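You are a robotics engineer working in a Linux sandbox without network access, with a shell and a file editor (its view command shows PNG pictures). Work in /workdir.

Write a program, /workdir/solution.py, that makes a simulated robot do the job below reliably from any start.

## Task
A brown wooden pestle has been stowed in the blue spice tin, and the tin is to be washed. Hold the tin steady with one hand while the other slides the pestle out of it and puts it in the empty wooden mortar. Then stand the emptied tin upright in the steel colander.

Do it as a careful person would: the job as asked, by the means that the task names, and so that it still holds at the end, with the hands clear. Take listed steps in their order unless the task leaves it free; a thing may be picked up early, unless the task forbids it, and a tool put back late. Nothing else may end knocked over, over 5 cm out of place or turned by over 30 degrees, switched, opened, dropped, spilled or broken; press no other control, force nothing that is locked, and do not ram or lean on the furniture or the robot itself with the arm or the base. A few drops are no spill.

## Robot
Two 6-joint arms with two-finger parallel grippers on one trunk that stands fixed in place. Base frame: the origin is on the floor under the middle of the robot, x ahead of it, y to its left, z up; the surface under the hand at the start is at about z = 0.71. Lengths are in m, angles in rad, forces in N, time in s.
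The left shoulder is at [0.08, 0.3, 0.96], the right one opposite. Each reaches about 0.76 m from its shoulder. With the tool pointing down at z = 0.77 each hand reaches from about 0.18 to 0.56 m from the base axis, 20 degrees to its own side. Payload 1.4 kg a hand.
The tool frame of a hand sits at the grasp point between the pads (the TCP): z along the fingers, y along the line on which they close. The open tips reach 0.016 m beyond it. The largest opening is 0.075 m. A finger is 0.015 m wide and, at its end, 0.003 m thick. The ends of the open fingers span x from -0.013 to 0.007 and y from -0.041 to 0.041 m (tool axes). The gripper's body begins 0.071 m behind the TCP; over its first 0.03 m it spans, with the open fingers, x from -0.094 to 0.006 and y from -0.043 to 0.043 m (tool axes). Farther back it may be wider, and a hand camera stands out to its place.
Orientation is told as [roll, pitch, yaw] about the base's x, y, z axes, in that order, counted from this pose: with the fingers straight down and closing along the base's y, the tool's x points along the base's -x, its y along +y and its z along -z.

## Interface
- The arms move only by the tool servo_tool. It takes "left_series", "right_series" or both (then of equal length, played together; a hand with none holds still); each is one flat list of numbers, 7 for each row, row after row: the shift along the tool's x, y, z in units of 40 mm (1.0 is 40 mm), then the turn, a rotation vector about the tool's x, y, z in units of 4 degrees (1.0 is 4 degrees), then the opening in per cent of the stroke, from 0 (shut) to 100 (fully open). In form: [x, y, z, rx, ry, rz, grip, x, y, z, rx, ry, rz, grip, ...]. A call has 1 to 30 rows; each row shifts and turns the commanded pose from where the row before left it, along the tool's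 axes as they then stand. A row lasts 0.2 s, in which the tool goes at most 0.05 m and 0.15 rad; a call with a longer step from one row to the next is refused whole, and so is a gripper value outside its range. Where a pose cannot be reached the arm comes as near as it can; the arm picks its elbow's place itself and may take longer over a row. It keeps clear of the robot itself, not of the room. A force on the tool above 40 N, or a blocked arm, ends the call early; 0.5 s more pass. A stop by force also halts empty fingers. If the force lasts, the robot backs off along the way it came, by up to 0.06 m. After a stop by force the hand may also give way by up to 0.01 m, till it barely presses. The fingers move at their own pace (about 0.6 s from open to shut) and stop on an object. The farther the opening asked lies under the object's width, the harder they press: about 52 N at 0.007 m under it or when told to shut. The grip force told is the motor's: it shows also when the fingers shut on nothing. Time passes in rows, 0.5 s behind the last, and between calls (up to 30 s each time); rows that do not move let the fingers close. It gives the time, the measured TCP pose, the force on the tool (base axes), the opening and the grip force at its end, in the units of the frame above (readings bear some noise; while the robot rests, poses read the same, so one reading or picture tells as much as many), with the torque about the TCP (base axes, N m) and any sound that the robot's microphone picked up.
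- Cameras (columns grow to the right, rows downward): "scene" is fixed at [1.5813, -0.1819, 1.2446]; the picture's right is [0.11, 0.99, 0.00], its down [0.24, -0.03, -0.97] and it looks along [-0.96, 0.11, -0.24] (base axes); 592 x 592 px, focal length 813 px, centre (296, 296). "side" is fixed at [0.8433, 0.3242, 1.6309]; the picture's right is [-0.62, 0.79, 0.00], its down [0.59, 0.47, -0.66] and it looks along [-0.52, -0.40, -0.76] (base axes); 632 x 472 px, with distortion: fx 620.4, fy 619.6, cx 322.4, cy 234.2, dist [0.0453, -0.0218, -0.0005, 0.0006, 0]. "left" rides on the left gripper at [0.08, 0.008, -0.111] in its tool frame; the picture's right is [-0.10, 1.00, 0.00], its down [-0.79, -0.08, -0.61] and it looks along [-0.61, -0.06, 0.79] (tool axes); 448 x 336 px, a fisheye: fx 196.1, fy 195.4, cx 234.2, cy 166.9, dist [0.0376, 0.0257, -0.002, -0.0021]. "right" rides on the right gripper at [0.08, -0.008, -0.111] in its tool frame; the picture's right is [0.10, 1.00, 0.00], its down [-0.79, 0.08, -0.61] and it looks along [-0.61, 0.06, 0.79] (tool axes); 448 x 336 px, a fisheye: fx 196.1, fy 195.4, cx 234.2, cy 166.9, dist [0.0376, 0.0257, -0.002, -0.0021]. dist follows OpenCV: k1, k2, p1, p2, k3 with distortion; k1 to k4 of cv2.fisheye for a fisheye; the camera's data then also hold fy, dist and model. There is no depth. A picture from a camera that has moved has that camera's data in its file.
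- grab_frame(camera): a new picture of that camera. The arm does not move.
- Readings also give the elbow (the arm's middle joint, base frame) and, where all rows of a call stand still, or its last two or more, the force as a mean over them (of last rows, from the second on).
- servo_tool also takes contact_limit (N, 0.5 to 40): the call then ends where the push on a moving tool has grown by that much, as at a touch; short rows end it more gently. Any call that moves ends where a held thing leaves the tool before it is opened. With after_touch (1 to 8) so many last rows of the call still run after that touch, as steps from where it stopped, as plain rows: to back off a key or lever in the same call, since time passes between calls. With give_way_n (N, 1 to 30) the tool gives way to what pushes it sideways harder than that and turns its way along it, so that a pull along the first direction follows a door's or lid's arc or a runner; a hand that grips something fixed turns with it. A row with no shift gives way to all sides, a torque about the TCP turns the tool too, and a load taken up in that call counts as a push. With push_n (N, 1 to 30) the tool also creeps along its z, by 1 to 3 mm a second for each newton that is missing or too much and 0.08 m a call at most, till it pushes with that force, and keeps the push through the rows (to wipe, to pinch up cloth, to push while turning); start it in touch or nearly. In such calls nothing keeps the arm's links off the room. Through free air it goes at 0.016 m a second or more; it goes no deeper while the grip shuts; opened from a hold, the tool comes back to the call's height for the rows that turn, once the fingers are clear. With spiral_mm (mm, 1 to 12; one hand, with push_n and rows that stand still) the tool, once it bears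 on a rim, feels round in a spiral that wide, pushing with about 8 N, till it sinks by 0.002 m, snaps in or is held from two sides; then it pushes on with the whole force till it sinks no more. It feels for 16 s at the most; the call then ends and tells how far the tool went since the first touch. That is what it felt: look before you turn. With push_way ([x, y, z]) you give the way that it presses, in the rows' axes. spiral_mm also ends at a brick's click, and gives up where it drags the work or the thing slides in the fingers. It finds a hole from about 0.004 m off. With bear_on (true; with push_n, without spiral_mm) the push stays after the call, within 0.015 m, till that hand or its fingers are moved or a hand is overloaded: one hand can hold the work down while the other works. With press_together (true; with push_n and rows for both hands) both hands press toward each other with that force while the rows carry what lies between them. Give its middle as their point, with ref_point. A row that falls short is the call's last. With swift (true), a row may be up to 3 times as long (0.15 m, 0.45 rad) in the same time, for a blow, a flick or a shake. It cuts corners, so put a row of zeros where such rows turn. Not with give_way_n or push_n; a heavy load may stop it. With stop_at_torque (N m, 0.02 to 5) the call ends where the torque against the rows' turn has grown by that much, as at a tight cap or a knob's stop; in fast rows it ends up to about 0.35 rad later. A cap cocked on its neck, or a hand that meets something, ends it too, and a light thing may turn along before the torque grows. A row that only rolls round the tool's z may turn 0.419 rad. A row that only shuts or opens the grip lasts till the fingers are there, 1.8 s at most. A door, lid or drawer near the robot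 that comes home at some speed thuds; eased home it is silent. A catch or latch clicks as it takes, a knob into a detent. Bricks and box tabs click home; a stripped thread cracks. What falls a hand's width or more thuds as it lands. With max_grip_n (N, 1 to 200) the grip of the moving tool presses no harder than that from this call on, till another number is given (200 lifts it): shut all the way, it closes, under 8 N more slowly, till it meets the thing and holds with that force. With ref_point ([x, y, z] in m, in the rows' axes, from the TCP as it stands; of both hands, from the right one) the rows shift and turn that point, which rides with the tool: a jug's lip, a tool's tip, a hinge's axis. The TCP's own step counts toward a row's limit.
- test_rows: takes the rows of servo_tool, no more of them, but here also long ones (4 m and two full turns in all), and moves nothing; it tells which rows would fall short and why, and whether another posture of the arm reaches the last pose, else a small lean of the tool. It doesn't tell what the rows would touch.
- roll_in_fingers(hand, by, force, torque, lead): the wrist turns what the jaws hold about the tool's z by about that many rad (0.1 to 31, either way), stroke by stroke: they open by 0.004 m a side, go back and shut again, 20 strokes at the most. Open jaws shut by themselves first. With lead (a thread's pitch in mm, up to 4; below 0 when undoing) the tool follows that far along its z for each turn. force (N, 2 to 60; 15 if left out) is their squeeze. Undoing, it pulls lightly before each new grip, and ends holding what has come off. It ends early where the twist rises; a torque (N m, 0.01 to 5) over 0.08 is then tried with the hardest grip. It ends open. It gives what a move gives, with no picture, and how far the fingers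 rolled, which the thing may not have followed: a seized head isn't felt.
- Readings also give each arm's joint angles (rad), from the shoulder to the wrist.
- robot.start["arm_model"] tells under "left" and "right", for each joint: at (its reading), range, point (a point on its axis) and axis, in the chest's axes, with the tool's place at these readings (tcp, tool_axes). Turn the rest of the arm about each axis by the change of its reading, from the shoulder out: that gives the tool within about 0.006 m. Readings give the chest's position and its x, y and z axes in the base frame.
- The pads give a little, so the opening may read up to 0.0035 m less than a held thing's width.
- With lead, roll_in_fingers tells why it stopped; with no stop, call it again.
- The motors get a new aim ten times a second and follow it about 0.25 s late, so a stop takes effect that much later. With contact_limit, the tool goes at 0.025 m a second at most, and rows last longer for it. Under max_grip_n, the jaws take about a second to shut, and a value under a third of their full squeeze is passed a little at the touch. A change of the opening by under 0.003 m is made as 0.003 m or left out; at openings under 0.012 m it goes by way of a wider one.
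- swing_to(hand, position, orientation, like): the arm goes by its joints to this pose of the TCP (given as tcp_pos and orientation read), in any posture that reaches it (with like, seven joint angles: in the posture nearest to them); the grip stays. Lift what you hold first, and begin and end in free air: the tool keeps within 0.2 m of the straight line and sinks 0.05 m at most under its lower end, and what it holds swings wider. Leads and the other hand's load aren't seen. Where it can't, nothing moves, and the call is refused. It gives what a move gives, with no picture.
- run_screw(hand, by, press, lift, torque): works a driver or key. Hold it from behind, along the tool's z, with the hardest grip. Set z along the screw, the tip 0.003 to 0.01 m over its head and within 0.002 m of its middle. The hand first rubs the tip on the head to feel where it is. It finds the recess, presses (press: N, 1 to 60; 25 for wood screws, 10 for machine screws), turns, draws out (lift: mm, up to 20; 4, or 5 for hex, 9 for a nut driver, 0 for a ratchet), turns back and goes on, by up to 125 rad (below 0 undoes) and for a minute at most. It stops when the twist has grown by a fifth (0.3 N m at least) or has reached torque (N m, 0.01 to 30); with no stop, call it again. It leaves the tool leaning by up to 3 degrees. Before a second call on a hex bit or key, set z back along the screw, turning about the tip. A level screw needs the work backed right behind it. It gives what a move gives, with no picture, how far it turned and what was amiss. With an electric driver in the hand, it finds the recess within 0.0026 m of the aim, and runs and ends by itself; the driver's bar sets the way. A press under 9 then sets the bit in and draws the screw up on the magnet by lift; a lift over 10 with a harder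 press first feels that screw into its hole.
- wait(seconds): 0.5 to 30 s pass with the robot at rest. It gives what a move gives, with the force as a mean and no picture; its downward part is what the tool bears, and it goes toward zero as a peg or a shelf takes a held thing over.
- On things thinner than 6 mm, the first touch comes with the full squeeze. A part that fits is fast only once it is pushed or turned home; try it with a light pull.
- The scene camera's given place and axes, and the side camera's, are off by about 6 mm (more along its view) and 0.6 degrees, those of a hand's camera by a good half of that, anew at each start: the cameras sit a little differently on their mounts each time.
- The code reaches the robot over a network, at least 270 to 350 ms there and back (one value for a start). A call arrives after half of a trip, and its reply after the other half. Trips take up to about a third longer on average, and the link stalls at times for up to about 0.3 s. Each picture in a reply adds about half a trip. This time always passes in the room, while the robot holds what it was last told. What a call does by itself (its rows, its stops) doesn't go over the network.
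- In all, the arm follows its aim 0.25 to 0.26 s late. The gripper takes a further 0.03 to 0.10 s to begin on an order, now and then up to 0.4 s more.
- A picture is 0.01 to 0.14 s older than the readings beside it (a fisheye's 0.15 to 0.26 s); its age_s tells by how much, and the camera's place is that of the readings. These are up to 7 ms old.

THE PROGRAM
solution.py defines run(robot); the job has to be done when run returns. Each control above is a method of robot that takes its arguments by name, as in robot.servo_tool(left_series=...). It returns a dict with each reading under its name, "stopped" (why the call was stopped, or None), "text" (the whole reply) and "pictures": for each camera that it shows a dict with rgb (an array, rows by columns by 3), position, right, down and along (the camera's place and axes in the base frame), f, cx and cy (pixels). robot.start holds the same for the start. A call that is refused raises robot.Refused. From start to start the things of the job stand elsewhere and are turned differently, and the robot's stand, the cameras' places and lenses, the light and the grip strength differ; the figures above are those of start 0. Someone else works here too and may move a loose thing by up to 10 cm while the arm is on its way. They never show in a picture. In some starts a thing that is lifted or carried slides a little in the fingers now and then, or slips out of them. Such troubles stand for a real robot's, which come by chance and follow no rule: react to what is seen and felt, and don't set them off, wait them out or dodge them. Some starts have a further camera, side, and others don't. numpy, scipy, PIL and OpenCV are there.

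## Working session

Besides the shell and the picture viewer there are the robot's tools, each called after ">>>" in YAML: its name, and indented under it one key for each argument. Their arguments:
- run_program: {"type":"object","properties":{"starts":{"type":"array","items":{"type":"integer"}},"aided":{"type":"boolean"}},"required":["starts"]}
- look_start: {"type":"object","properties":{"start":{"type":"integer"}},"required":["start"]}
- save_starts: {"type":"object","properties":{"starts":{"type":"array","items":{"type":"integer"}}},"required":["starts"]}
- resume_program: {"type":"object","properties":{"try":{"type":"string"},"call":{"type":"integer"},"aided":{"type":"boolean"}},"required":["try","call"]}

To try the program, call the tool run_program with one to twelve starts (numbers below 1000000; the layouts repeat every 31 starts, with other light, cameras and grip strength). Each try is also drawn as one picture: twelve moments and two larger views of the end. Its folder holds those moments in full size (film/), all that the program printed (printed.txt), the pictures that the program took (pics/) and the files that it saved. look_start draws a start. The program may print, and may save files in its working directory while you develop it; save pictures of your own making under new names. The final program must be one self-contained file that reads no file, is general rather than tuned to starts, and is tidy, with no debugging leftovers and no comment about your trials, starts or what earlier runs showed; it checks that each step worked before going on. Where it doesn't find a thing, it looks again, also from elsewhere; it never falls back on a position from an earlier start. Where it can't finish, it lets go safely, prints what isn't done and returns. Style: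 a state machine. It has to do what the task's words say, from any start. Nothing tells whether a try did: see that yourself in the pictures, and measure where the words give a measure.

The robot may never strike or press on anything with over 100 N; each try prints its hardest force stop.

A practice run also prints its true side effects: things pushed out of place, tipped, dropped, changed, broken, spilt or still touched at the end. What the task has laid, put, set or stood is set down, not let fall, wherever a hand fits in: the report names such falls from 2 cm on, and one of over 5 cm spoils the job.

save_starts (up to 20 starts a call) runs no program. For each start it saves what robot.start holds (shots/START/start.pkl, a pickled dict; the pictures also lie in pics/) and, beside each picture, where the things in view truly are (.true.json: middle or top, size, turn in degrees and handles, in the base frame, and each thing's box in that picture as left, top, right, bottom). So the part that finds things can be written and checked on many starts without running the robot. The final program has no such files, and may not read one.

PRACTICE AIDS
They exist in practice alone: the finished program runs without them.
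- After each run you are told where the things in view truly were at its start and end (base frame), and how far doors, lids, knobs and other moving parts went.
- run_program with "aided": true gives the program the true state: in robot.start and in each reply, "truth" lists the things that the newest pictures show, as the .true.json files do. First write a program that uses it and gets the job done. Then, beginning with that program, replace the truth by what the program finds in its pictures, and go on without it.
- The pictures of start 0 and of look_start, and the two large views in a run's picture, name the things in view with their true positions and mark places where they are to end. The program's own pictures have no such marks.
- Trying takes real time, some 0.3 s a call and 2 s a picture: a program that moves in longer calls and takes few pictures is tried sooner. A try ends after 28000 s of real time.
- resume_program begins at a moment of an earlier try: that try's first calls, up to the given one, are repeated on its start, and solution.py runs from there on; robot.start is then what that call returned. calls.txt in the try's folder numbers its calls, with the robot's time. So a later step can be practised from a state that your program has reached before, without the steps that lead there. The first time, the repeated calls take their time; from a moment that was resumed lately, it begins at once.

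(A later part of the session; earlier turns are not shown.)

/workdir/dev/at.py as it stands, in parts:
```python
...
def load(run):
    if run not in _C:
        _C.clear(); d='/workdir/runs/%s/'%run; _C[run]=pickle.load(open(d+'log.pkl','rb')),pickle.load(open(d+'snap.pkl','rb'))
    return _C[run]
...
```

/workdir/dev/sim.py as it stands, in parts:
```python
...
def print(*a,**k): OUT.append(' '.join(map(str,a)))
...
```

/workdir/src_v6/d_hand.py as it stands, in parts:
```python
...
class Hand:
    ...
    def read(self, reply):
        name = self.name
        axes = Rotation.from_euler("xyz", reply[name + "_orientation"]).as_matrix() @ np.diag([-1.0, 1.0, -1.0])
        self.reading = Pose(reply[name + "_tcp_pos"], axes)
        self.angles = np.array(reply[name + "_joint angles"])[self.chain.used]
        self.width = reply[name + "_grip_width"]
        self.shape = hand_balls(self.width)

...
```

```bash
cd /workdir && sed -n 198,473p src/b_see.py
```

```text
    name, radius, height = "pestle", 0.020, 0.224
    opening, bite, rests = 0.065, 0.005, (90,)
    profile = [(0.009, 0.0), (0.017, 0.007), (0.021, 0.02), (0.022, 0.108), (0.019, 0.15), (0.0205, 0.212),
               (0.018, 0.219), (0.011, 0.223)]
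    wall, thick = np.array([(0, 0.02), (0, height - 0.02)]), 0.022

    def body(self):
        """Too little of it shows in the tin to tell its tilt, but it leans only where its top is near the wall."""
        if not (isinstance(self.base, Tin) and self.base.standing):
            return super().body()
        top = self.local.out(self.height * UP)
        R = leaning(heading(top), 11 * ramp(np.hypot(top[0], top[1]), 0.01, 0.028))
        local = Pose([*(top - self.height * R[:, 2])[:2], self.base.floor], R)
        return Body(self.base.pose.then(local), np.multiply((1, 1, 0), 0.012 if self.stirred else 0.002), 0.0)

    def outlines(self, eye):
        points = silhouette(self.profile, eye, 0.004)
        return [(points, points * [0, 0, 0.9] + [0, 0, 0.011], brown_edge)]

    def patches(self, eye):
        inside = silhouette([(0.008, 0.012), (0.008, self.height - 0.012)], eye, 0.02)
        around = silhouette([(0.038, -0.012), (0.036, self.height + 0.012)], eye, 0.02)
        return [(inside, brown, 1.0), (around, brown, -1.0)]


class Mortar(Thing):
    name, radius, height, mouth = "mortar", 0.078, 0.103, 0.062
    floor, tilts, window = 0.027, (30, 48), 0.0
    profile = [(0.052, 0.0), (0.063, 0.011), (0.069, 0.025), (0.073, 0.045), (0.074, 0.08), (0.078, 0.092),
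               (0.075, 0.101)]
    wall, thick = np.array([(0, 0.018), (0.05, 0.018), (0.062, 0.045), (0.069, 0.094)]), 0.009

    def outlines(self, eye):
        curves = [(silhouette(self.profile, eye, 0.008), np.array([0, 0, 0.05]), brown_edge)]
        if eye[2] > self.height + 0.2 * np.hypot(eye[0], eye[1]):
            curves.append((ring(self.mouth, 0.101, count=48), np.array([0, 0, 0.101]), hollow_edge))
        return curves

    def seat(self, azimuth):
        """How a pestle comes to rest that leans toward the azimuth: on the rim, with its foot at the far wall."""
        return Pose(self.pose.out(0.035 * UP - 0.05 * level(azimuth)), leaning(azimuth, 50))

    def patches(self, eye):
        inside = np.vstack([silhouette([(0.04, 0.01), (0.066, 0.092)], eye, 0.02), ring(0.03, 0.06, count=6)])
        return [(inside, brown, 1.0), (silhouette([(0.075, -0.015), (0.1, 0.115)], eye, 0.025), brown, -0.8)]


class Colander(Thing):
    """Its wall has a brim as wide as the handles, whichever way they point."""
    name, radius, height = "colander", 0.119, 0.121
    floor, tilts, window = 0.022, (0, 35, 55, 75), 0.108
    wall = np.array([(0, 0.022), (0.055, 0.022), (0.09, 0.05), (0.108, 0.085), (0.116, 0.119), (0.147, 0.122)])
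    thick = 0.003

    def outlines(self, eye):
        return [(ring(self.radius, self.height), np.array([0, 0, self.height]), steel_edge)]

    def patches(self, eye):
        inside = np.vstack([ring(0.1, self.height, count=24), ring(0.05, self.height, count=8)])
        return [(inside, grey, 1.0), (ring(0.14, self.height, count=32), grey, -1.0)]


class Mouth:
    """The bare band round the tin's open end, in the tin's axes."""
    vessels = ()

    def outlines(self, eye):
        return [(ring(Tin.radius, Tin.height, count=40), np.array([0, 0, Tin.height - 0.01]), any_edge)]


class Fingers:
    """What a hand's own camera sees of it, in the tool's axes: the edges of the open fingers and the housing."""
    vessels = ()
    housing = np.array([(-0.013, y, z) for y in np.linspace(-0.015, 0.015, 7) for z in (-0.1, -0.095, -0.09)])
    tint = np.array([0.96, 1.0, 1.075])  # of the housing
    inner = [(-0.001, 0.0375, 0.0145), (-0.007, 0.0375, 0.012), (-0.021, 0.0375, -0.004), (-0.039, 0.0385, -0.024)]
    outer = [(0.005, 0.0413, 0.012), (0.005, 0.0442, -0.005), (0.005, 0.0532, -0.030), (0.005, 0.0592, -0.045)]

    def outlines(self, eye):
        return [(along(np.multiply(edge, [1, side, 1]), 0.003), np.array([0.005, side * 0.040, -0.03]), finger_edge)
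                for edge in (self.inner, self.outer) for side in (-1, 1)]


# ---------------------------------------------------------------- pictures

class View:
    """A picture whose camera rides at `mount` on `body`. The `gains` take out its colour cast."""

    def __init__(self, picture, body, mount, gains=1.0):
        self.lens, self.body, self.mount = picture, body, mount
        self.screen, self.maps = None, {}
        self.rgb = cv2.GaussianBlur((picture["rgb"] * gains).astype(np.float32), (0, 0), 0.6)
        self.soft = cv2.GaussianBlur(self.rgb, (0, 0), 1.2)
        self.focal = picture["f"]

    @property
    def camera(self):
        return self.body.then(self.mount)

    def project(self, points):
        lens, q = self.lens, self.camera.into(points)
        k = lens.get("dist")
        if lens.get("model") == "fisheye":
            r = np.hypot(q[..., 0], q[..., 1]) + 1e-12
            a = np.minimum(np.arctan2(r, q[..., 2]), 1.6)
            scale = a * (1 + a ** 2 * np.polyval(k[::-1], a ** 2)) / r
            x, y = q[..., 0] * scale, q[..., 1] * scale
        else:
            x, y = (np.clip(q[..., i] / np.maximum(q[..., 2], 1e-3), -1.5, 1.5) for i in (0, 1))
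            if k is not None:
                rr = x * x + y * y
                scale = 1 + rr * (k[0] + rr * (k[1] + rr * k[4]))
                x, y = (x * scale + 2 * k[2] * x * y + k[3] * (rr + 2 * x * x),
                        y * scale + 2 * k[3] * x * y + k[2] * (rr + 2 * y * y))
        return np.stack([self.focal * x + lens["cx"], lens.get("fy", self.focal) * y + lens["cy"]], -1)

    def sample(self, image, pixels):
        flat = pixels.reshape(-1, pixels.shape[-2], 2).astype(np.float32)
        values = cv2.remap(image, flat[..., 0], flat[..., 1], cv2.INTER_LINEAR, borderMode=cv2.BORDER_REPLICATE)
        return values.reshape(pixels.shape[:-1] + image.shape[2:])

    def map(self, colour):
        if colour not in self.maps:
            self.maps[colour] = colour(colours(self.soft)).astype(np.float32)
        return self.maps[colour]

    def shows(self, points, pixels, vessels):
        """Which points lie in the picture and are hidden neither by the robot nor in these vessels."""
        rows, columns = self.rgb.shape[:2]
        seen = (pixels > 3).all(-1) & (pixels < [columns - 4, rows - 4]).all(-1)
        if self.lens.get("model") == "fisheye":
            seen &= np.hypot(pixels[..., 0] - self.lens["cx"], pixels[..., 1] - self.lens["cy"]) < 1.12 * self.focal
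        if self.screen is not None:
            far = np.linalg.norm(points - self.camera.p, axis=-1)
            spot = np.clip(pixels.astype(int), 0, [columns - 1, rows - 1])
            seen &= far < self.screen[spot[..., 1], spot[..., 0]]
        for vessel in vessels:
            seen &= ~vessel.hides(points, self.camera.p)
        return seen

    def hide_behind(self, balls):
        """Notes for each pixel how far off the nearest of these balls is."""
        self.screen = np.full(self.rgb.shape[:2], 9.0, np.float32)
        far = np.linalg.norm(balls[:, :3] - self.camera.p, axis=1)
        pixels = self.project(balls[:, :3])
        ahead = self.camera.into(balls[:, :3])[:, 2] > 0.02
        for i in np.argsort(-far):
            if ahead[i]:
                size = int(self.focal * balls[i, 3] / far[i]) + 3
                cv2.circle(self.screen, tuple(int(v) for v in pixels[i]), size, float(far[i]) - 0.05, -1)


class Sighting:
    """The outline of one shape, at one body, in one view. It may lie `slack` (m) from where it is expected."""

    def __init__(self, view, shape, body, slack):
        self.view, self.shape, self.body, self.slack = view, shape, body, slack
        self.scale = view.focal / np.linalg.norm(body.p - view.camera.p)  # pixels to the metre
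        self.offset = np.zeros(2)
        self.support, self.count = 0.0, 0

    def trace(self):
        """The visible outline as it is expected: own points, pixels, outward normals and edge tests."""
        view, parts = self.view, []
        for points, inner, test in self.shape.outlines(self.body.into(view.camera.p)):
            world = self.body.out(points)
            pixels = view.project(world)
            normals = unit(np.gradient(pixels, axis=0))[:, ::-1] * [1, -1]
            inward = view.project(self.body.out(points + 0.1 * (inner - points))) - pixels
            normals *= -np.sign((normals * inward).sum(1, keepdims=True))
            keep = view.shows(world, pixels + self.offset, self.shape.vessels)
            if keep.any():
                parts.append((points[keep], pixels[keep] + self.offset, normals[keep], test))
        return parts

    def slide(self, reach):
        """Slides the outline over the picture by up to `reach` pixels to where it fits best, and tells how well."""
        steps = np.arange(-int(reach / 2), int(reach / 2) + 1) * 2.0
        shifts = np.stack(np.meshgrid(steps, steps), -1).reshape(-1, 1, 2)
        score = np.zeros(len(shifts))
        for _, pixels, normals, test in self.trace():
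            inner, outer = (self.view.sample(self.view.soft, pixels + shifts + d * normals) for d in (-2.5, 2.5))
            score += test(colours(inner), colours(outer)).sum(1)
        score *= 1 - 0.15 * (shifts[:, 0] ** 2).sum(1) / reach ** 2
        self.offset = shifts[score.argmax(), 0] if score.max() > 0 else np.zeros(2)
        return score.max()

    def measure(self, reach):
        """Finds, across each point of the outline, the best edge within `reach` pixels."""
        way = np.arange(-reach - 3.5, reach + 3.6, 0.5)
        found = []
        for points, pixels, normals, test in self.trace():
            rgb = self.view.sample(self.view.rgb, pixels[:, None] + way[:, None] * normals[:, None])
            last = len(way) - 7

            def at(shift):
                return rgb[:, 7 + shift:last + shift]

            change = at(2) + at(1) - at(-1) - at(-2)
            slope = np.sqrt(((change - 0.6 * change.mean(-1, keepdims=True)) ** 2).sum(-1))
            match = test(colours((at(-3) + at(-5)) / 2), colours((at(3) + at(5)) / 2))
            peak = np.zeros_like(match)
            peak[:, 1:-1] = (slope[:, 1:-1] >= slope[:, :-2]) & (slope[:, 1:-1] > slope[:, 2:])
            match = match * peak * slope / (slope + 12)
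            best = np.clip((match * (1 - 0.4 * (way[7:last] / reach) ** 2)).argmax(1), 1, last - 9)
            each = np.arange(len(best))
            a, b, c = (slope[each, best + d] for d in (-1, 0, 1))
            across = way[7 + best] + 0.5 * np.clip((a - c) / np.minimum(2 * (a - 2 * b + c), -1e-6), -0.5, 0.5)
            found.append((points, pixels + across[:, None] * normals, normals, ramp(match[each, best], 0.1, 0.5)))
        self.offset = np.zeros(2)
        self.count = sum(len(part[0]) for part in found)
        if found:
            self.points, self.edges, self.normals, self.weights = map(np.concatenate, zip(*found))

    def misses(self, shift=0.0):
        """How many pixels the outline lies beside the edges found."""
        return ((self.view.project(self.body.out(self.points) + shift) - self.edges) * self.normals).sum(1)


def adjust(sightings, tolerance):
    """Moves the bodies of things and cameras so that the outlines meet their edges."""
    bodies = list({id(b): b for s in sightings for b in (s.body, s.view.body)}.values())
    slot = {id(b): np.arange(6 * i, 6 * i + 6) for i, b in enumerate(bodies)}
    firmness = np.concatenate([b.spread for b in bodies]) ** -2.0
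    for _ in range(4):
        normal = np.diag(firmness)
        pull = -firmness * np.concatenate([np.r_[b.p - b.guess.p, turn_of(b.R @ b.guess.R.T)] for b in bodies])
        for s in sightings:
            if not s.count:
                continue
            miss = s.misses()
            slope = np.column_stack([s.misses(d) - miss for d in 1e-5 * np.eye(3)]) / 1e-5
            world = s.body.out(s.points)
            rows = np.hstack([slope, np.cross(world - s.body.p, slope),
                              -slope, -np.cross(world - s.view.body.p, slope)])
            weight = s.weights / (1 + (miss / tolerance) ** 2) ** 2 / max(1.5, tolerance) ** 2
            both = np.r_[slot[id(s.body)], slot[id(s.view.body)]]
            normal[np.ix_(both, both)] += rows.T @ (weight[:, None] * rows)
            pull[both] -= rows.T @ (weight * miss)
        step = np.linalg.solve(normal, pull)
        for b in bodies:
            b.p, b.R = b.p + step[slot[id(b)][:3]], turn(step[slot[id(b)][3:]]) @ b.R


def fit(sightings):
    """Fits the sightings together and notes how many points of each outline lie on their edge."""
    for s in sightings:
        s.slide(np.clip(s.slack * s.scale + 1.5 * s.view.focal * s.view.body.spread[3:].max(), 4, 44))
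    coarse_to_fine = (0.008, 6, (40, 15, 6)), (0.008, 6, (6, 3)), (0, 6, (3,)), (0, 4, (2,)), (0, 3, (1.5,))
    for metres, pixels, tolerances in coarse_to_fine:
        for s in sightings:
            s.measure(int(np.clip(metres * s.scale, pixels, 14)))
        for tolerance in tolerances:
            adjust(sightings, tolerance)
    for s in sightings:
        s.support = (s.weights * (abs(s.misses()) < 1.5)).sum() if s.count else 0.0


def search(views, shape, spots, R=np.eye(3)):
    """How well the views show the shape's colours with its foot at each of the spots and its axes as R."""
    total, shown = np.zeros(len(spots)), np.zeros(len(spots))
    cells = np.floor(spots[:, :2] / 0.12) @ [1, 1000]
    for view in views:
        for cell in np.unique(cells):
            here = cells == cell
            score, share = 0.0, 1.0
            for points, colour, weight in shape.patches((view.camera.p - spots[here].mean(0)) @ R):
                world = spots[here, None] + points @ R.T
                pixels = view.project(world)
                seen = view.shows(world, pixels, shape.vessels)
                values = view.sample(view.map(colour), pixels)
                score = score + weight * (values * seen).sum(1) / np.maximum(seen.sum(1), 1)
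                share = np.minimum(share, seen.mean(1))
            total[here] += score * share
            shown[here] += share
    return total / (shown + 0.5)
```

>>> run_program:
  starts: [446,447,448,449,450,451,452,453,454,455,456,457]
  aided: false

```text
start 446: the program ran to its end; ended at 177 s after 140 calls; force stops 0; side effects: none; picture: runs/033_start446/film.png
truly, at the start (base frame, m): anise tin middle [0.609, 0.0, 0.79], turned -90.0 degrees; wooden pestle middle [0.609, 0.0, 0.826], turned -90.0 degrees; wooden mortar middle [0.657, -0.336, 0.761], turned -45.0 degrees; colander middle [0.544, 0.359, 0.772], turned -91.0 degrees; tin lid middle [0.489, -0.4, 0.72], turned -90.0 degrees; wind guard middle [0.55, -0.715, 0.809], turned -90.0 degrees; bottle cap middle [0.843, -0.342, 0.902], turned -90.0 degrees
truly, at the end (base frame, m): anise tin middle [0.536, 0.358, 0.812], turned -56.0 degrees; wooden pestle middle [0.629, -0.316, 0.818], turned -164.0 degrees; wooden mortar middle [0.657, -0.336, 0.761], turned -45.0 degrees; colander middle [0.544, 0.359, 0.772], turned -91.0 degrees; tin lid middle [0.489, -0.4, 0.72], turned -90.0 degrees
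Done: the pestle is in the mortar and the tin stands in the colander.

start 447: the program ran to its end; ended at 174 s after 136 calls; force stops 0; side effects: none; picture: runs/033_start447/film.png
truly, at the start (base frame, m): anise tin middle [0.591, 0.0, 0.79], turned -90.0 degrees; wooden pestle middle [0.591, 0.0, 0.826], turned -90.0 degrees; wooden mortar middle [0.561, -0.197, 0.761], turned 0.0 degrees; colander middle [0.472, 0.251, 0.772], turned -170.0 degrees; tin lid middle [0.471, -0.4, 0.72], turned -90.0 degrees; wind guard middle [0.45, -0.715, 0.809], turned -90.0 degrees; bottle cap middle [0.825, -0.342, 0.902], turned -90.0 degrees; jar lid middle [0.816, -0.242, 0.785], turned -20.0 degrees; clay pot middle [0.445, -0.735, 0.844], turned -115.0 degrees; fish sauce bottle middle [0.825, -0.342, 0.81], turned -90.0 degrees; sugar jar middle [0.815, -0.242, 0.746], turned -20.0 degrees
truly, at the end (base frame, m): anise tin middle [0.474, 0.251, 0.812], turned -80.0 degrees; wooden pestle middle [0.545, -0.228, 0.818], turned -96.0 degrees; wooden mortar middle [0.561, -0.197, 0.761], turned 0.0 degrees; colander middle [0.472, 0.251, 0.772], turned -170.0 degrees; tin lid middle [0.471, -0.4, 0.72], turned -90.0 degrees
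Done: the pestle is in the mortar and the tin stands in the colander.

start 448: the program ran to its end; ended at 213 s after 161 calls; force stops 0; side effects: none; picture: runs/033_start448/film.png
truly, at the start (base frame, m): anise tin middle [0.507, 0.0, 0.79], turned -90.0 degrees; wooden pestle middle [0.507, 0.0, 0.826], turned -90.0 degrees; wooden mortar middle [0.479, -0.184, 0.761], turned 140.0 degrees; colander middle [0.467, 0.23, 0.772], turned -90.0 degrees; tin lid middle [0.387, -0.4, 0.72], turned -90.0 degrees; bottle cap middle [0.741, -0.342, 0.902], turned -90.0 degrees; jar lid middle [0.732, -0.242, 0.785], turned -20.0 degrees; fish sauce bottle middle [0.741, -0.342, 0.81], turned -90.0 degrees; sugar jar middle [0.731, -0.242, 0.746], turned -20.0 degrees; jar lid middle [0.736, -0.153, 0.785], turned -80.0 degrees; salt jar middle [0.736, -0.152, 0.746], turned -80.0 degrees; wind guard middle [0.5, -0.715, 0.809], turned -90.0 degrees; clay pot middle [0.495, -0.735, 0.844], turned -115.0 degrees
truly, at the end (base frame, m): anise tin middle [0.468, 0.228, 0.812], turned -78.0 degrees; wooden pestle middle [0.464, -0.215, 0.817], turned -98.0 degrees; wooden mortar middle [0.479, -0.184, 0.761], turned 140.0 degrees; colander middle [0.467, 0.23, 0.772], turned -90.0 degrees; tin lid middle [0.387, -0.4, 0.72], turned -90.0 degrees
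take_tin: the tin slid in the fingers
place_tin: the tin slipped out of the left hand
Done: the pestle is in the mortar and the tin stands in the colander.

start 449: the program ran to its end; ended at 180 s after 137 calls; force stops 0; side effects: none; picture: runs/033_start449/film.png
truly, at the start (base frame, m): anise tin middle [0.453, 0.05, 0.79], turned -90.0 degrees; wooden pestle middle [0.453, 0.05, 0.826], turned -90.0 degrees; wooden mortar middle [0.528, -0.134, 0.761], turned -178.0 degrees; colander middle [0.395, 0.267, 0.772], turned 90.0 degrees; tin lid middle [0.333, -0.35, 0.72], turned -90.0 degrees; bottle cap middle [0.687, -0.292, 0.902], turned -90.0 degrees; fish sauce bottle middle [0.687, -0.292, 0.81], turned -90.0 degrees; jar lid middle [0.678, -0.192, 0.785], turned -20.0 degrees; sugar jar middle [0.677, -0.192, 0.746], turned -20.0 degrees; jar lid middle [0.682, -0.103, 0.785], turned -80.0 degrees; wind guard middle [0.45, -0.665, 0.809], turned -90.0 degrees; salt jar middle [0.682, -0.102, 0.746], turned -80.0 degrees; clay pot middle [0.445, -0.685, 0.844], turned -115.0 degrees; gas stove middle [0.449, -0.713, 0.76], turned -90.0 degrees
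truly, at the end (base frame, m): anise tin middle [0.398, 0.265, 0.812], turned -33.0 degrees; wooden pestle middle [0.517, -0.167, 0.818], turned -93.0 degrees; wooden mortar middle [0.528, -0.134, 0.761], turned -177.0 degrees; colander middle [0.395, 0.267, 0.772], turned 90.0 degrees; tin lid middle [0.333, -0.35, 0.72], turned -90.0 degrees; bottle cap middle [0.687, -0.292, 0.902], turned -90.0 degrees
Done: the pestle is in the mortar and the tin stands in the colander.

start 450: the program ran to its end; ended at 299 s after 219 calls; force stops 0; side effects: none; picture: runs/033_start450/film.png
truly, at the start (base frame, m): anise tin middle [0.64, -0.153, 0.79], turned -90.0 degrees; wooden pestle middle [0.64, -0.153, 0.826], turned -90.0 degrees; wooden mortar middle [0.586, -0.385, 0.761], turned 118.0 degrees; colander middle [0.583, 0.078, 0.772], turned 85.0 degrees
truly, at the end (base frame, m): anise tin middle [0.581, 0.079, 0.812], turned -43.0 degrees; wooden pestle middle [0.553, -0.396, 0.817], turned -84.0 degrees; wooden mortar middle [0.586, -0.385, 0.761], turned 118.0 degrees; colander middle [0.583, 0.078, 0.772], turned 85.0 degrees
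take_tin: the tin slid in the fingers
Done: the pestle is in the mortar and the tin stands in the colander.

start 451: the program ran to its end; ended at 179 s after 136 calls; force stops 0; side effects: none; picture: runs/033_start451/film.png
truly, at the start (base frame, m): anise tin middle [0.501, 0.0, 0.79], turned -90.0 degrees; wooden pestle middle [0.501, 0.0, 0.826], turned -90.0 degrees; wooden mortar middle [0.456, -0.205, 0.761], turned -154.0 degrees; colander middle [0.4, 0.26, 0.772], turned 87.0 degrees; tin lid middle [0.381, -0.4, 0.72], turned -90.0 degrees; bottle cap middle [0.735, -0.342, 0.902], turned -90.0 degrees; jar lid middle [0.726, -0.242, 0.785], turned -20.0 degrees; fish sauce bottle middle [0.735, -0.342, 0.81], turned -90.0 degrees; sugar jar middle [0.725, -0.242, 0.746], turned -20.0 degrees; jar lid middle [0.73, -0.153, 0.785], turned -80.0 degrees; salt jar middle [0.73, -0.152, 0.746], turned -80.0 degrees; wind guard middle [0.45, -0.715, 0.809], turned -90.0 degrees; clay pot middle [0.445, -0.735, 0.844], turned -115.0 degrees
truly, at the end (base frame, m): anise tin middle [0.405, 0.259, 0.812], turned -93.0 degrees; wooden pestle middle [0.446, -0.239, 0.817], turned -97.0 degrees; wooden mortar middle [0.456, -0.205, 0.761], turned -154.0 degrees; colander middle [0.4, 0.26, 0.772], turned 87.0 degrees; tin lid middle [0.381, -0.4, 0.72], turned -90.0 degrees
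Done: the pestle is in the mortar and the tin stands in the colander.

start 452: the program ran to its end; ended at 180 s after 137 calls; force stops 0; side effects: none; picture: runs/033_start452/film.png
truly, at the start (base frame, m): anise tin middle [0.59, -0.045, 0.79], turned -90.0 degrees; wooden pestle middle [0.59, -0.045, 0.826], turned -90.0 degrees; wooden mortar middle [0.625, -0.352, 0.761], turned -101.0 degrees; colander middle [0.529, 0.312, 0.772], turned 95.0 degrees
truly, at the end (base frame, m): anise tin middle [0.533, 0.311, 0.812], turned -64.0 degrees; wooden pestle middle [0.593, -0.367, 0.818], turned -87.0 degrees; wooden mortar middle [0.625, -0.352, 0.761], turned -101.0 degrees; colander middle [0.529, 0.312, 0.772], turned 95.0 degrees; tin lid middle [0.47, -0.445, 0.72], turned -90.0 degrees
Done: the pestle is in the mortar and the tin stands in the colander.

start 453: the program ran to its end; ended at 184 s after 137 calls; force stops 0; side effects: none; picture: runs/033_start453/film.png
truly, at the start (base frame, m): anise tin middle [0.476, 0.0, 0.79], turned -90.0 degrees; wooden pestle middle [0.476, 0.0, 0.826], turned -90.0 degrees; wooden mortar middle [0.508, -0.176, 0.761], turned 17.0 degrees; colander middle [0.436, 0.23, 0.772], turned -90.0 degrees; tin lid middle [0.356, -0.4, 0.72], turned -90.0 degrees; bottle cap middle [0.71, -0.342, 0.902], turned -90.0 degrees; jar lid middle [0.701, -0.242, 0.785], turned -20.0 degrees; fish sauce bottle middle [0.71, -0.342, 0.81], turned -90.0 degrees; sugar jar middle [0.7, -0.242, 0.746], turned -20.0 degrees; jar lid middle [0.705, -0.153, 0.785], turned -80.0 degrees; salt jar middle [0.705, -0.152, 0.746], turned -80.0 degrees; wind guard middle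 [0.45, -0.715, 0.809], turned -90.0 degrees; clay pot middle [0.445, -0.735, 0.844], turned -115.0 degrees
truly, at the end (base frame, m): anise tin middle [0.441, 0.227, 0.812], turned -80.0 degrees; wooden pestle middle [0.494, -0.209, 0.818], turned -105.0 degrees; wooden mortar middle [0.508, -0.176, 0.761], turned 17.0 degrees; colander middle [0.436, 0.23, 0.772], turned -90.0 degrees; tin lid middle [0.356, -0.4, 0.72], turned -90.0 degrees; bottle cap middle [0.71, -0.342, 0.902], turned -90.0 degrees
Done: the pestle is in the mortar and the tin stands in the colander.

start 454: the program ran to its end; ended at 175 s after 137 calls; force stops 0; side effects: none; picture: runs/033_start454/film.png
truly, at the start (base frame, m): anise tin middle [0.6, 0.0, 0.79], turned -90.0 degrees; wooden pestle middle [0.6, 0.0, 0.826], turned -90.0 degrees; wooden mortar middle [0.629, -0.225, 0.761], turned -134.0 degrees; colander middle [0.49, 0.333, 0.772], turned -21.0 degrees; tin lid middle [0.48, -0.4, 0.72], turned -90.0 degrees; wind guard middle [0.45, -0.715, 0.809], turned -90.0 degrees; clay pot middle [0.445, -0.735, 0.844], turned -115.0 degrees; bottle cap middle [0.834, -0.342, 0.902], turned -90.0 degrees; jar lid middle [0.825, -0.242, 0.785], turned -20.0 degrees
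truly, at the end (base frame, m): anise tin middle [0.497, 0.332, 0.812], turned -65.0 degrees; wooden pestle middle [0.622, -0.259, 0.818], turned -127.0 degrees; wooden mortar middle [0.629, -0.225, 0.761], turned -134.0 degrees; colander middle [0.49, 0.333, 0.772], turned -22.0 degrees; tin lid middle [0.48, -0.4, 0.72], turned -90.0 degrees
Done: the pestle is in the mortar and the tin stands in the colander.

start 455: the program ran to its end; ended at 294 s after 212 calls; force stops 0; side effects: none; picture: runs/033_start455/film.png
truly, at the start (base frame, m): anise tin middle [0.64, -0.159, 0.79], turned -90.0 degrees; wooden pestle middle [0.64, -0.159, 0.826], turned -90.0 degrees; wooden mortar middle [0.503, -0.36, 0.761], turned 91.0 degrees; colander middle [0.551, 0.134, 0.772], turned 67.0 degrees; tin lid middle [0.52, -0.559, 0.72], turned -90.0 degrees
truly, at the end (base frame, m): anise tin middle [0.545, 0.134, 0.812], turned -43.0 degrees; wooden pestle middle [0.485, -0.39, 0.818], turned -75.0 degrees; wooden mortar middle [0.503, -0.36, 0.761], turned 91.0 degrees; colander middle [0.551, 0.134, 0.772], turned 67.0 degrees
place_pestle: the right hand cannot reach [ 0.44 -0.42  0.92]
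take_tin: the tin slid in the fingers
Done: the pestle is in the mortar and the tin stands in the colander.

start 456: the program ran to its end; ended at 210 s after 170 calls; force stops 0; side effects: none; picture: runs/033_start456/film.png
truly, at the start (base frame, m): anise tin middle [0.64, -0.085, 0.79], turned -90.0 degrees; wooden pestle middle [0.64, -0.085, 0.826], turned -90.0 degrees; wooden mortar middle [0.694, -0.398, 0.761], turned -69.0 degrees; colander middle [0.534, 0.235, 0.772], turned 128.0 degrees; tin lid middle [0.52, -0.485, 0.72], turned -90.0 degrees
truly, at the end (base frame, m): anise tin middle [0.543, 0.232, 0.812], turned -78.0 degrees; wooden pestle middle [0.661, -0.408, 0.818], turned -80.0 degrees; wooden mortar middle [0.694, -0.398, 0.761], turned -69.0 degrees; colander middle [0.534, 0.235, 0.772], turned 128.0 degrees; tin lid middle [0.52, -0.485, 0.72], turned -90.0 degrees
take_tin: the tin slid in the fingers
Done: the pestle is in the mortar and the tin stands in the colander.

start 457: the program ran to its end; ended at 185 s after 136 calls; force stops 0; side effects: none; picture: runs/033_start457/film.png
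truly, at the start (base frame, m): anise tin middle [0.59, -0.018, 0.79], turned -90.0 degrees; wooden pestle middle [0.59, -0.018, 0.826], turned -90.0 degrees; wooden mortar middle [0.511, -0.283, 0.761], turned -176.0 degrees; colander middle [0.55, 0.212, 0.772], turned -90.0 degrees; tin lid middle [0.47, -0.418, 0.72], turned -90.0 degrees; wind guard middle [0.5, -0.665, 0.809], turned -90.0 degrees; clay pot middle [0.495, -0.685, 0.844], turned -115.0 degrees; gas stove middle [0.499, -0.713, 0.76], turned -90.0 degrees; jar lid middle [0.815, -0.26, 0.785], turned -20.0 degrees; bottle cap middle [0.824, -0.36, 0.902], turned -90.0 degrees; sugar jar middle [0.814, -0.26, 0.746], turned -20.0 degrees; fish sauce bottle middle [0.824, -0.36, 0.81], turned -90.0 degrees
truly, at the end (base frame, m): anise tin middle [0.556, 0.211, 0.812], turned -80.0 degrees; wooden pestle middle [0.492, -0.313, 0.818], turned -110.0 degrees; wooden mortar middle [0.511, -0.283, 0.761], turned -176.0 degrees; colander middle [0.55, 0.212, 0.772], turned -90.0 degrees; tin lid middle [0.47, -0.418, 0.72], turned -90.0 degrees
truly, parts that move: cartridge lock slides from 0 (shut) to 42 (open) mm: -0 at the start, -0 to -0 on the way, -0 at the end
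Done: the pestle is in the mortar and the tin stands in the colander.
```

View /workdir/runs/033_start448/film.png

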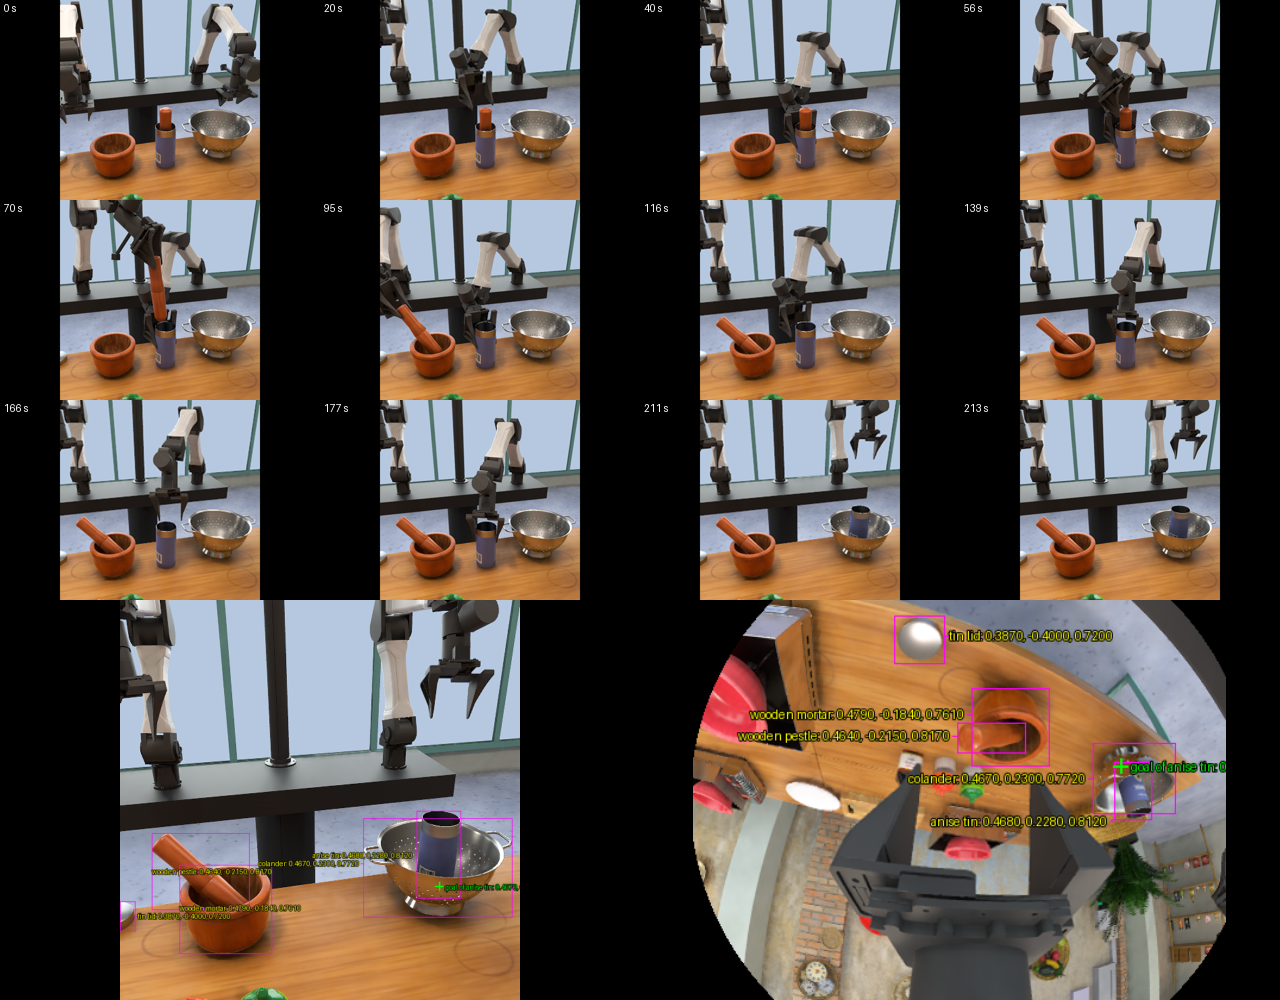

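View /workdir/runs/033_start455/film.png

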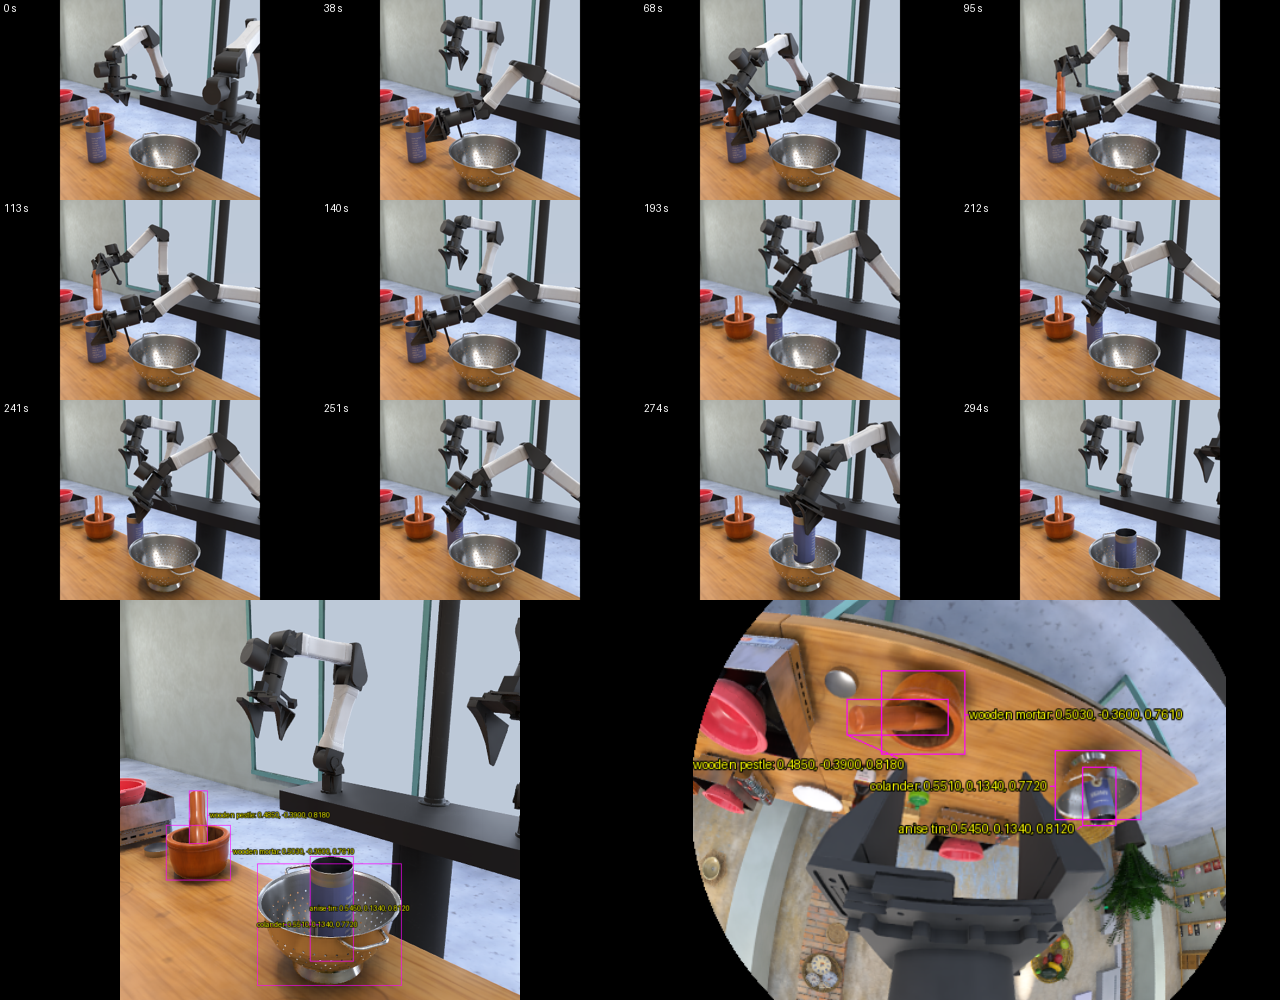

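```bash
cd /workdir && tail -32 runs/033_start448/calls.txt | cut -c1-200; ls runs/033_start448/pics | tail -24; ls runs/033_start448/film
```

```text
130 173.3 s grab_frame
131 173.9 s grab_frame
132 174.5 s grab_frame
133 176.5 s servo_tool
134 176.8 s grab_frame
135 177.4 s grab_frame
136 178.0 s grab_frame
137 180.2 s servo_tool
138 180.5 s grab_frame
139 181.1 s grab_frame
140 181.6 s grab_frame
141 183.8 s servo_tool
142 184.2 s grab_frame
143 184.8 s grab_frame
144 185.4 s grab_frame
145 194.6 s servo_tool
146 195.7 s servo_tool
147 196.0 s grab_frame
148 196.6 s grab_frame
149 197.2 s grab_frame
150 199.4 s servo_tool
151 199.9 s grab_frame
152 200.4 s grab_frame
153 201.0 s grab_frame
154 204.3 s servo_tool
155 206.3 s servo_tool
156 208.2 s servo_tool
157 211.1 s servo_tool
158 211.4 s grab_frame
159 212.0 s grab_frame
160 212.5 s grab_frame
161 213.0 s grab_frame
155_side.json
155_side.png
156_left.json
156_left.png
160_scene.json
160_scene.png
161_side.json
161_side.png
162_left.json
162_left.png
164_scene.json
164_scene.png
165_side.json
165_side.png
166_left.json
166_left.png
172_scene.json
172_scene.png
173_side.json
173_side.png
174_left.json
174_left.png
175_right.json
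175_right.png
00_0s.png
01_20s.png
02_40s.png
03_56s.png
04_70s.png
05_95s.png
06_116s.png
07_139s.png
08_166s.png
09_177s.png
10_211s.png
11_213s.png
```

```bash
cd /workdir && python - <<'EOF'
import cv2,numpy as np,json
d='runs/033_start448/pics/'
ims=[cv2.imread(d+n+'.png') for n in('154_scene','160_scene','164_scene','172_scene')]
ims=[cv2.resize(i[150:560,230:592],None,fx=1,fy=1) for i in ims]
L=[cv2.resize(cv2.imread(d+n+'.png'),(362,272)) for n in('156_left','162_left','166_left','174_left')]
cv2.imwrite('dev/m448.png',np.vstack([np.hstack(ims),np.hstack(L)]))
for n in('156_left','162_left','166_left'): print(n,json.load(open(d+n+'.json'))['position'])
EOF
grep -h "side effects\|injected\|slipped" -r runs/030_start14/printed.txt runs/030_start28/printed.txt; ls runs/030_start14 runs/033_start448; grep -rl "side effects" runs/030_start14 runs/030_start28
```

```text
156_left [0.3836, 0.0539, 0.9005]
162_left [0.3331, 0.2583, 1.0251]
166_left [0.3378, 0.2624, 1.0186]
#114 injected ('place_tin', 0.9) [0.474 0.226 0.922] 0.0
#114 place_tin: the tin slipped out of the left hand
#62 injected ('place_pestle', 0.7) [ 0.664 -0.336  0.982] 0.0
#62 place_pestle: the pestle slipped out of the right hand
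runs/030_start14:
calls.txt
film
film.png
log.pkl
pics
printed.txt
snap.pkl
solution.py
trace.txt

runs/033_start448:
calls.txt
film
film.png
pics
printed.txt
solution.py
```

View /workdir/dev/m448.png

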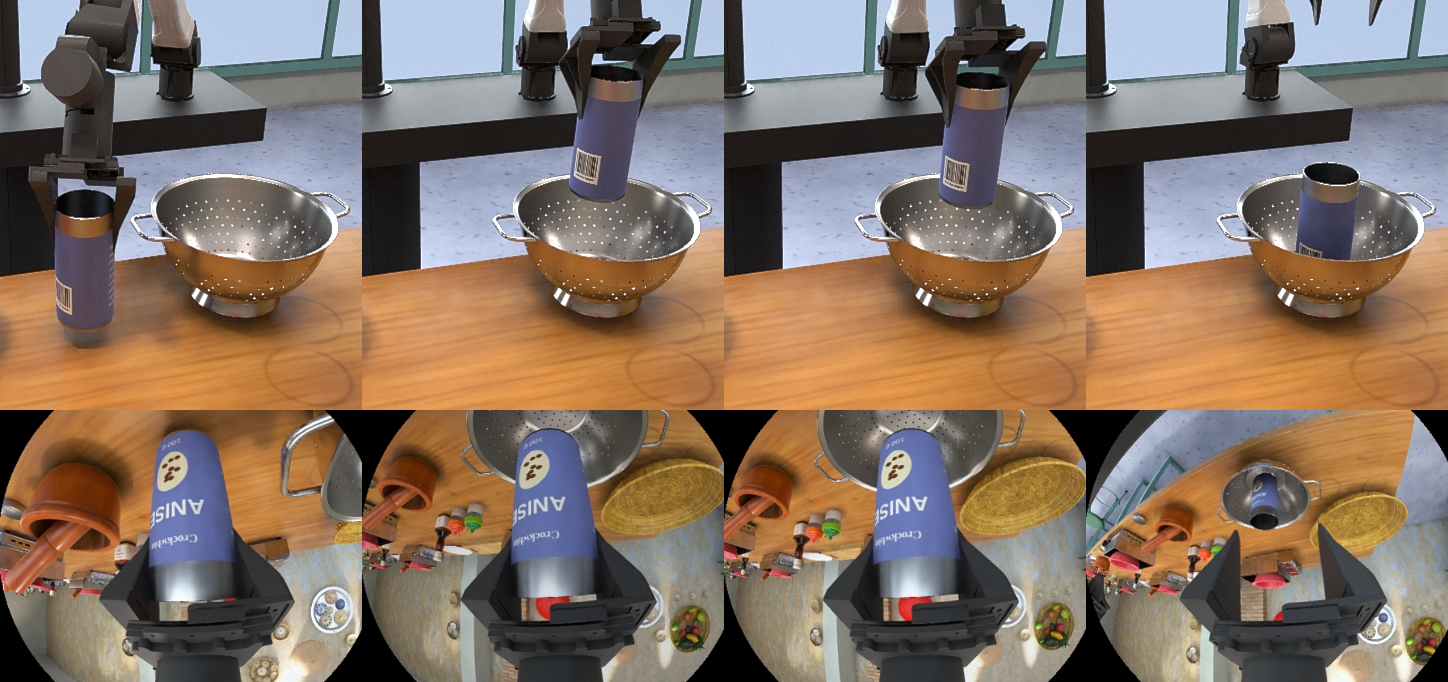

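```bash
cd /workdir && for s in 448 447 451 453 449; do echo "== $s"; grep -n servo runs/033_start$s/calls.txt | tail -9 | awk '{print $1}' | cut -d: -f1 | while read n; do python - <<EOF
L=open('runs/033_start$s/calls.txt').read().split('\n'); i=$n-1
print('%s:%.1f'%(L[i].split()[0],float(L[i].split()[1])-float(L[i-1].split()[1])),end='  ')
EOF
done; echo; done; grep -rh "left the tool" runs/*/trace.txt | cut -c1-200 | head -20
```

```text
== 448
137:2.2  141:2.2  145:9.2  146:1.1  150:2.2  154:3.3  155:2.0  156:1.9  157:2.9  
== 447
112:9.2  113:1.2  117:2.2  121:3.1  125:2.7  129:3.3  130:1.7  131:2.0  132:3.8  
== 451
109:2.0  113:8.7  117:2.0  121:3.2  125:2.8  129:3.7  130:1.7  131:2.1  132:3.5  
== 453
113:9.3  114:1.1  118:2.2  122:3.1  126:2.8  130:3.6  131:1.6  132:2.1  133:3.8  
== 449
113:9.1  114:1.1  118:2.1  122:3.1  126:2.7  130:3.5  131:1.6  132:2.1  133:3.3  
  #111 l n31 at [0.598 0.043 1.019] miss [-115.8 -161.8   78.9] [ 2.9 -5.1  2.6] F [-2.7, 1.4, -0.4] w 0.0414 stopped in row 11 (left hand): the held thing left the tool; the commanded pose is now the
  #129 l n7 at [0.498 0.221 0.923] miss [-9.7 -1.7 -2.4] [ 0.4 -1.1  0.5] F [-0.5, 1.1, -0.3] w 0.0 stopped in row 7 (left hand): the held thing left the tool; the commanded pose is now the measured o
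  #150 l n7 at [0.402 0.257 0.922] miss [-10.1  -0.2 -10.2] [ 0.2 -0.2  0.3] F [-1.0, -0.4, -1.0] w 0.0 stopped in row 6 (left hand): the held thing left the tool; the commanded pose is now the measur
  #77 r n20 at [ 0.526 -0.019  1.08 ] miss [4.6 0.8 2. ] [0.4 0.5 0.1] F [-0.2, 0.0, -0.3] w 0.0 stopped in row 20 (right hand): the held thing left the tool; the commanded pose is now the measured on
draw_pestle: the right hand was stopped: the held thing left the tool
  #168 l n32 at [ 0.437 -0.293  0.908] miss [-58.8 -32.4 -34.9] [ 7.2 -6.7 -5.8] F [1.0, -2.1, 1.5] w 0.0 stopped in row 30 (left hand): the held thing left the tool; the commanded pose is now the mea
  #206 l n31 at [ 0.57  -0.038  0.967] miss [ -66.8 -230.5   88.4] [ 9.8 -5.3  8.5] F [-0.6, 1.0, 0.4] w 0.0 stopped in row 7 (left hand): the held thing left the tool; the commanded pose is now the m
  #365 l n31 at [ 0.536 -0.043  0.932] miss [  28.6 -295.7   24.5] [17.6 -4.2 24.2] F [-0.4, 0.0, -0.1] w 0.0 stopped in row 5 (left hand): the held thing left the tool; the commanded pose is now the 
  #398 l n32 at [ 0.516 -0.034  0.981] miss [  21.  -289.9  -28.3] [18.  -9.3 23. ] F [0.8, 0.5, -0.2] w 0.0 stopped in row 8 (left hand): the held thing left the tool; the commanded pose is now the m
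  #431 l n32 at [ 0.53  -0.026  0.993] miss [   4.9 -279.   -34.4] [ 17.1 -10.4  21.2] F [0.6, -0.2, 0.3] w 0.0 stopped in row 10 (left hand): the held thing left the tool; the commanded pose is now t
  #143 l n31 at [ 0.465 -0.108  0.983] miss [  -6.  -252.9   -9.8] [16.4 -2.5 24. ] F [-0.4, -0.6, 0.0] w 0.0 stopped in row 9 (left hand): the held thing left the tool; the commanded pose is now the 
  #176 l n31 at [ 0.454 -0.118  0.972] miss [   1.8 -264.9   -1. ] [18.9 -7.9 21.6] F [0.1, -0.6, -0.2] w 0.0 stopped in row 8 (left hand): the held thing left the tool; the commanded pose is now the 
  #160 r n68 at [ 0.681 -0.04   0.813] miss [-189.1   26.5  -77.2] [  51.4   -0.8 -167.7] F [-6.7, -3.2, -0.9] w 0.0 stopped in row 5 (right hand): the held thing left the tool; the commanded pose is 
```

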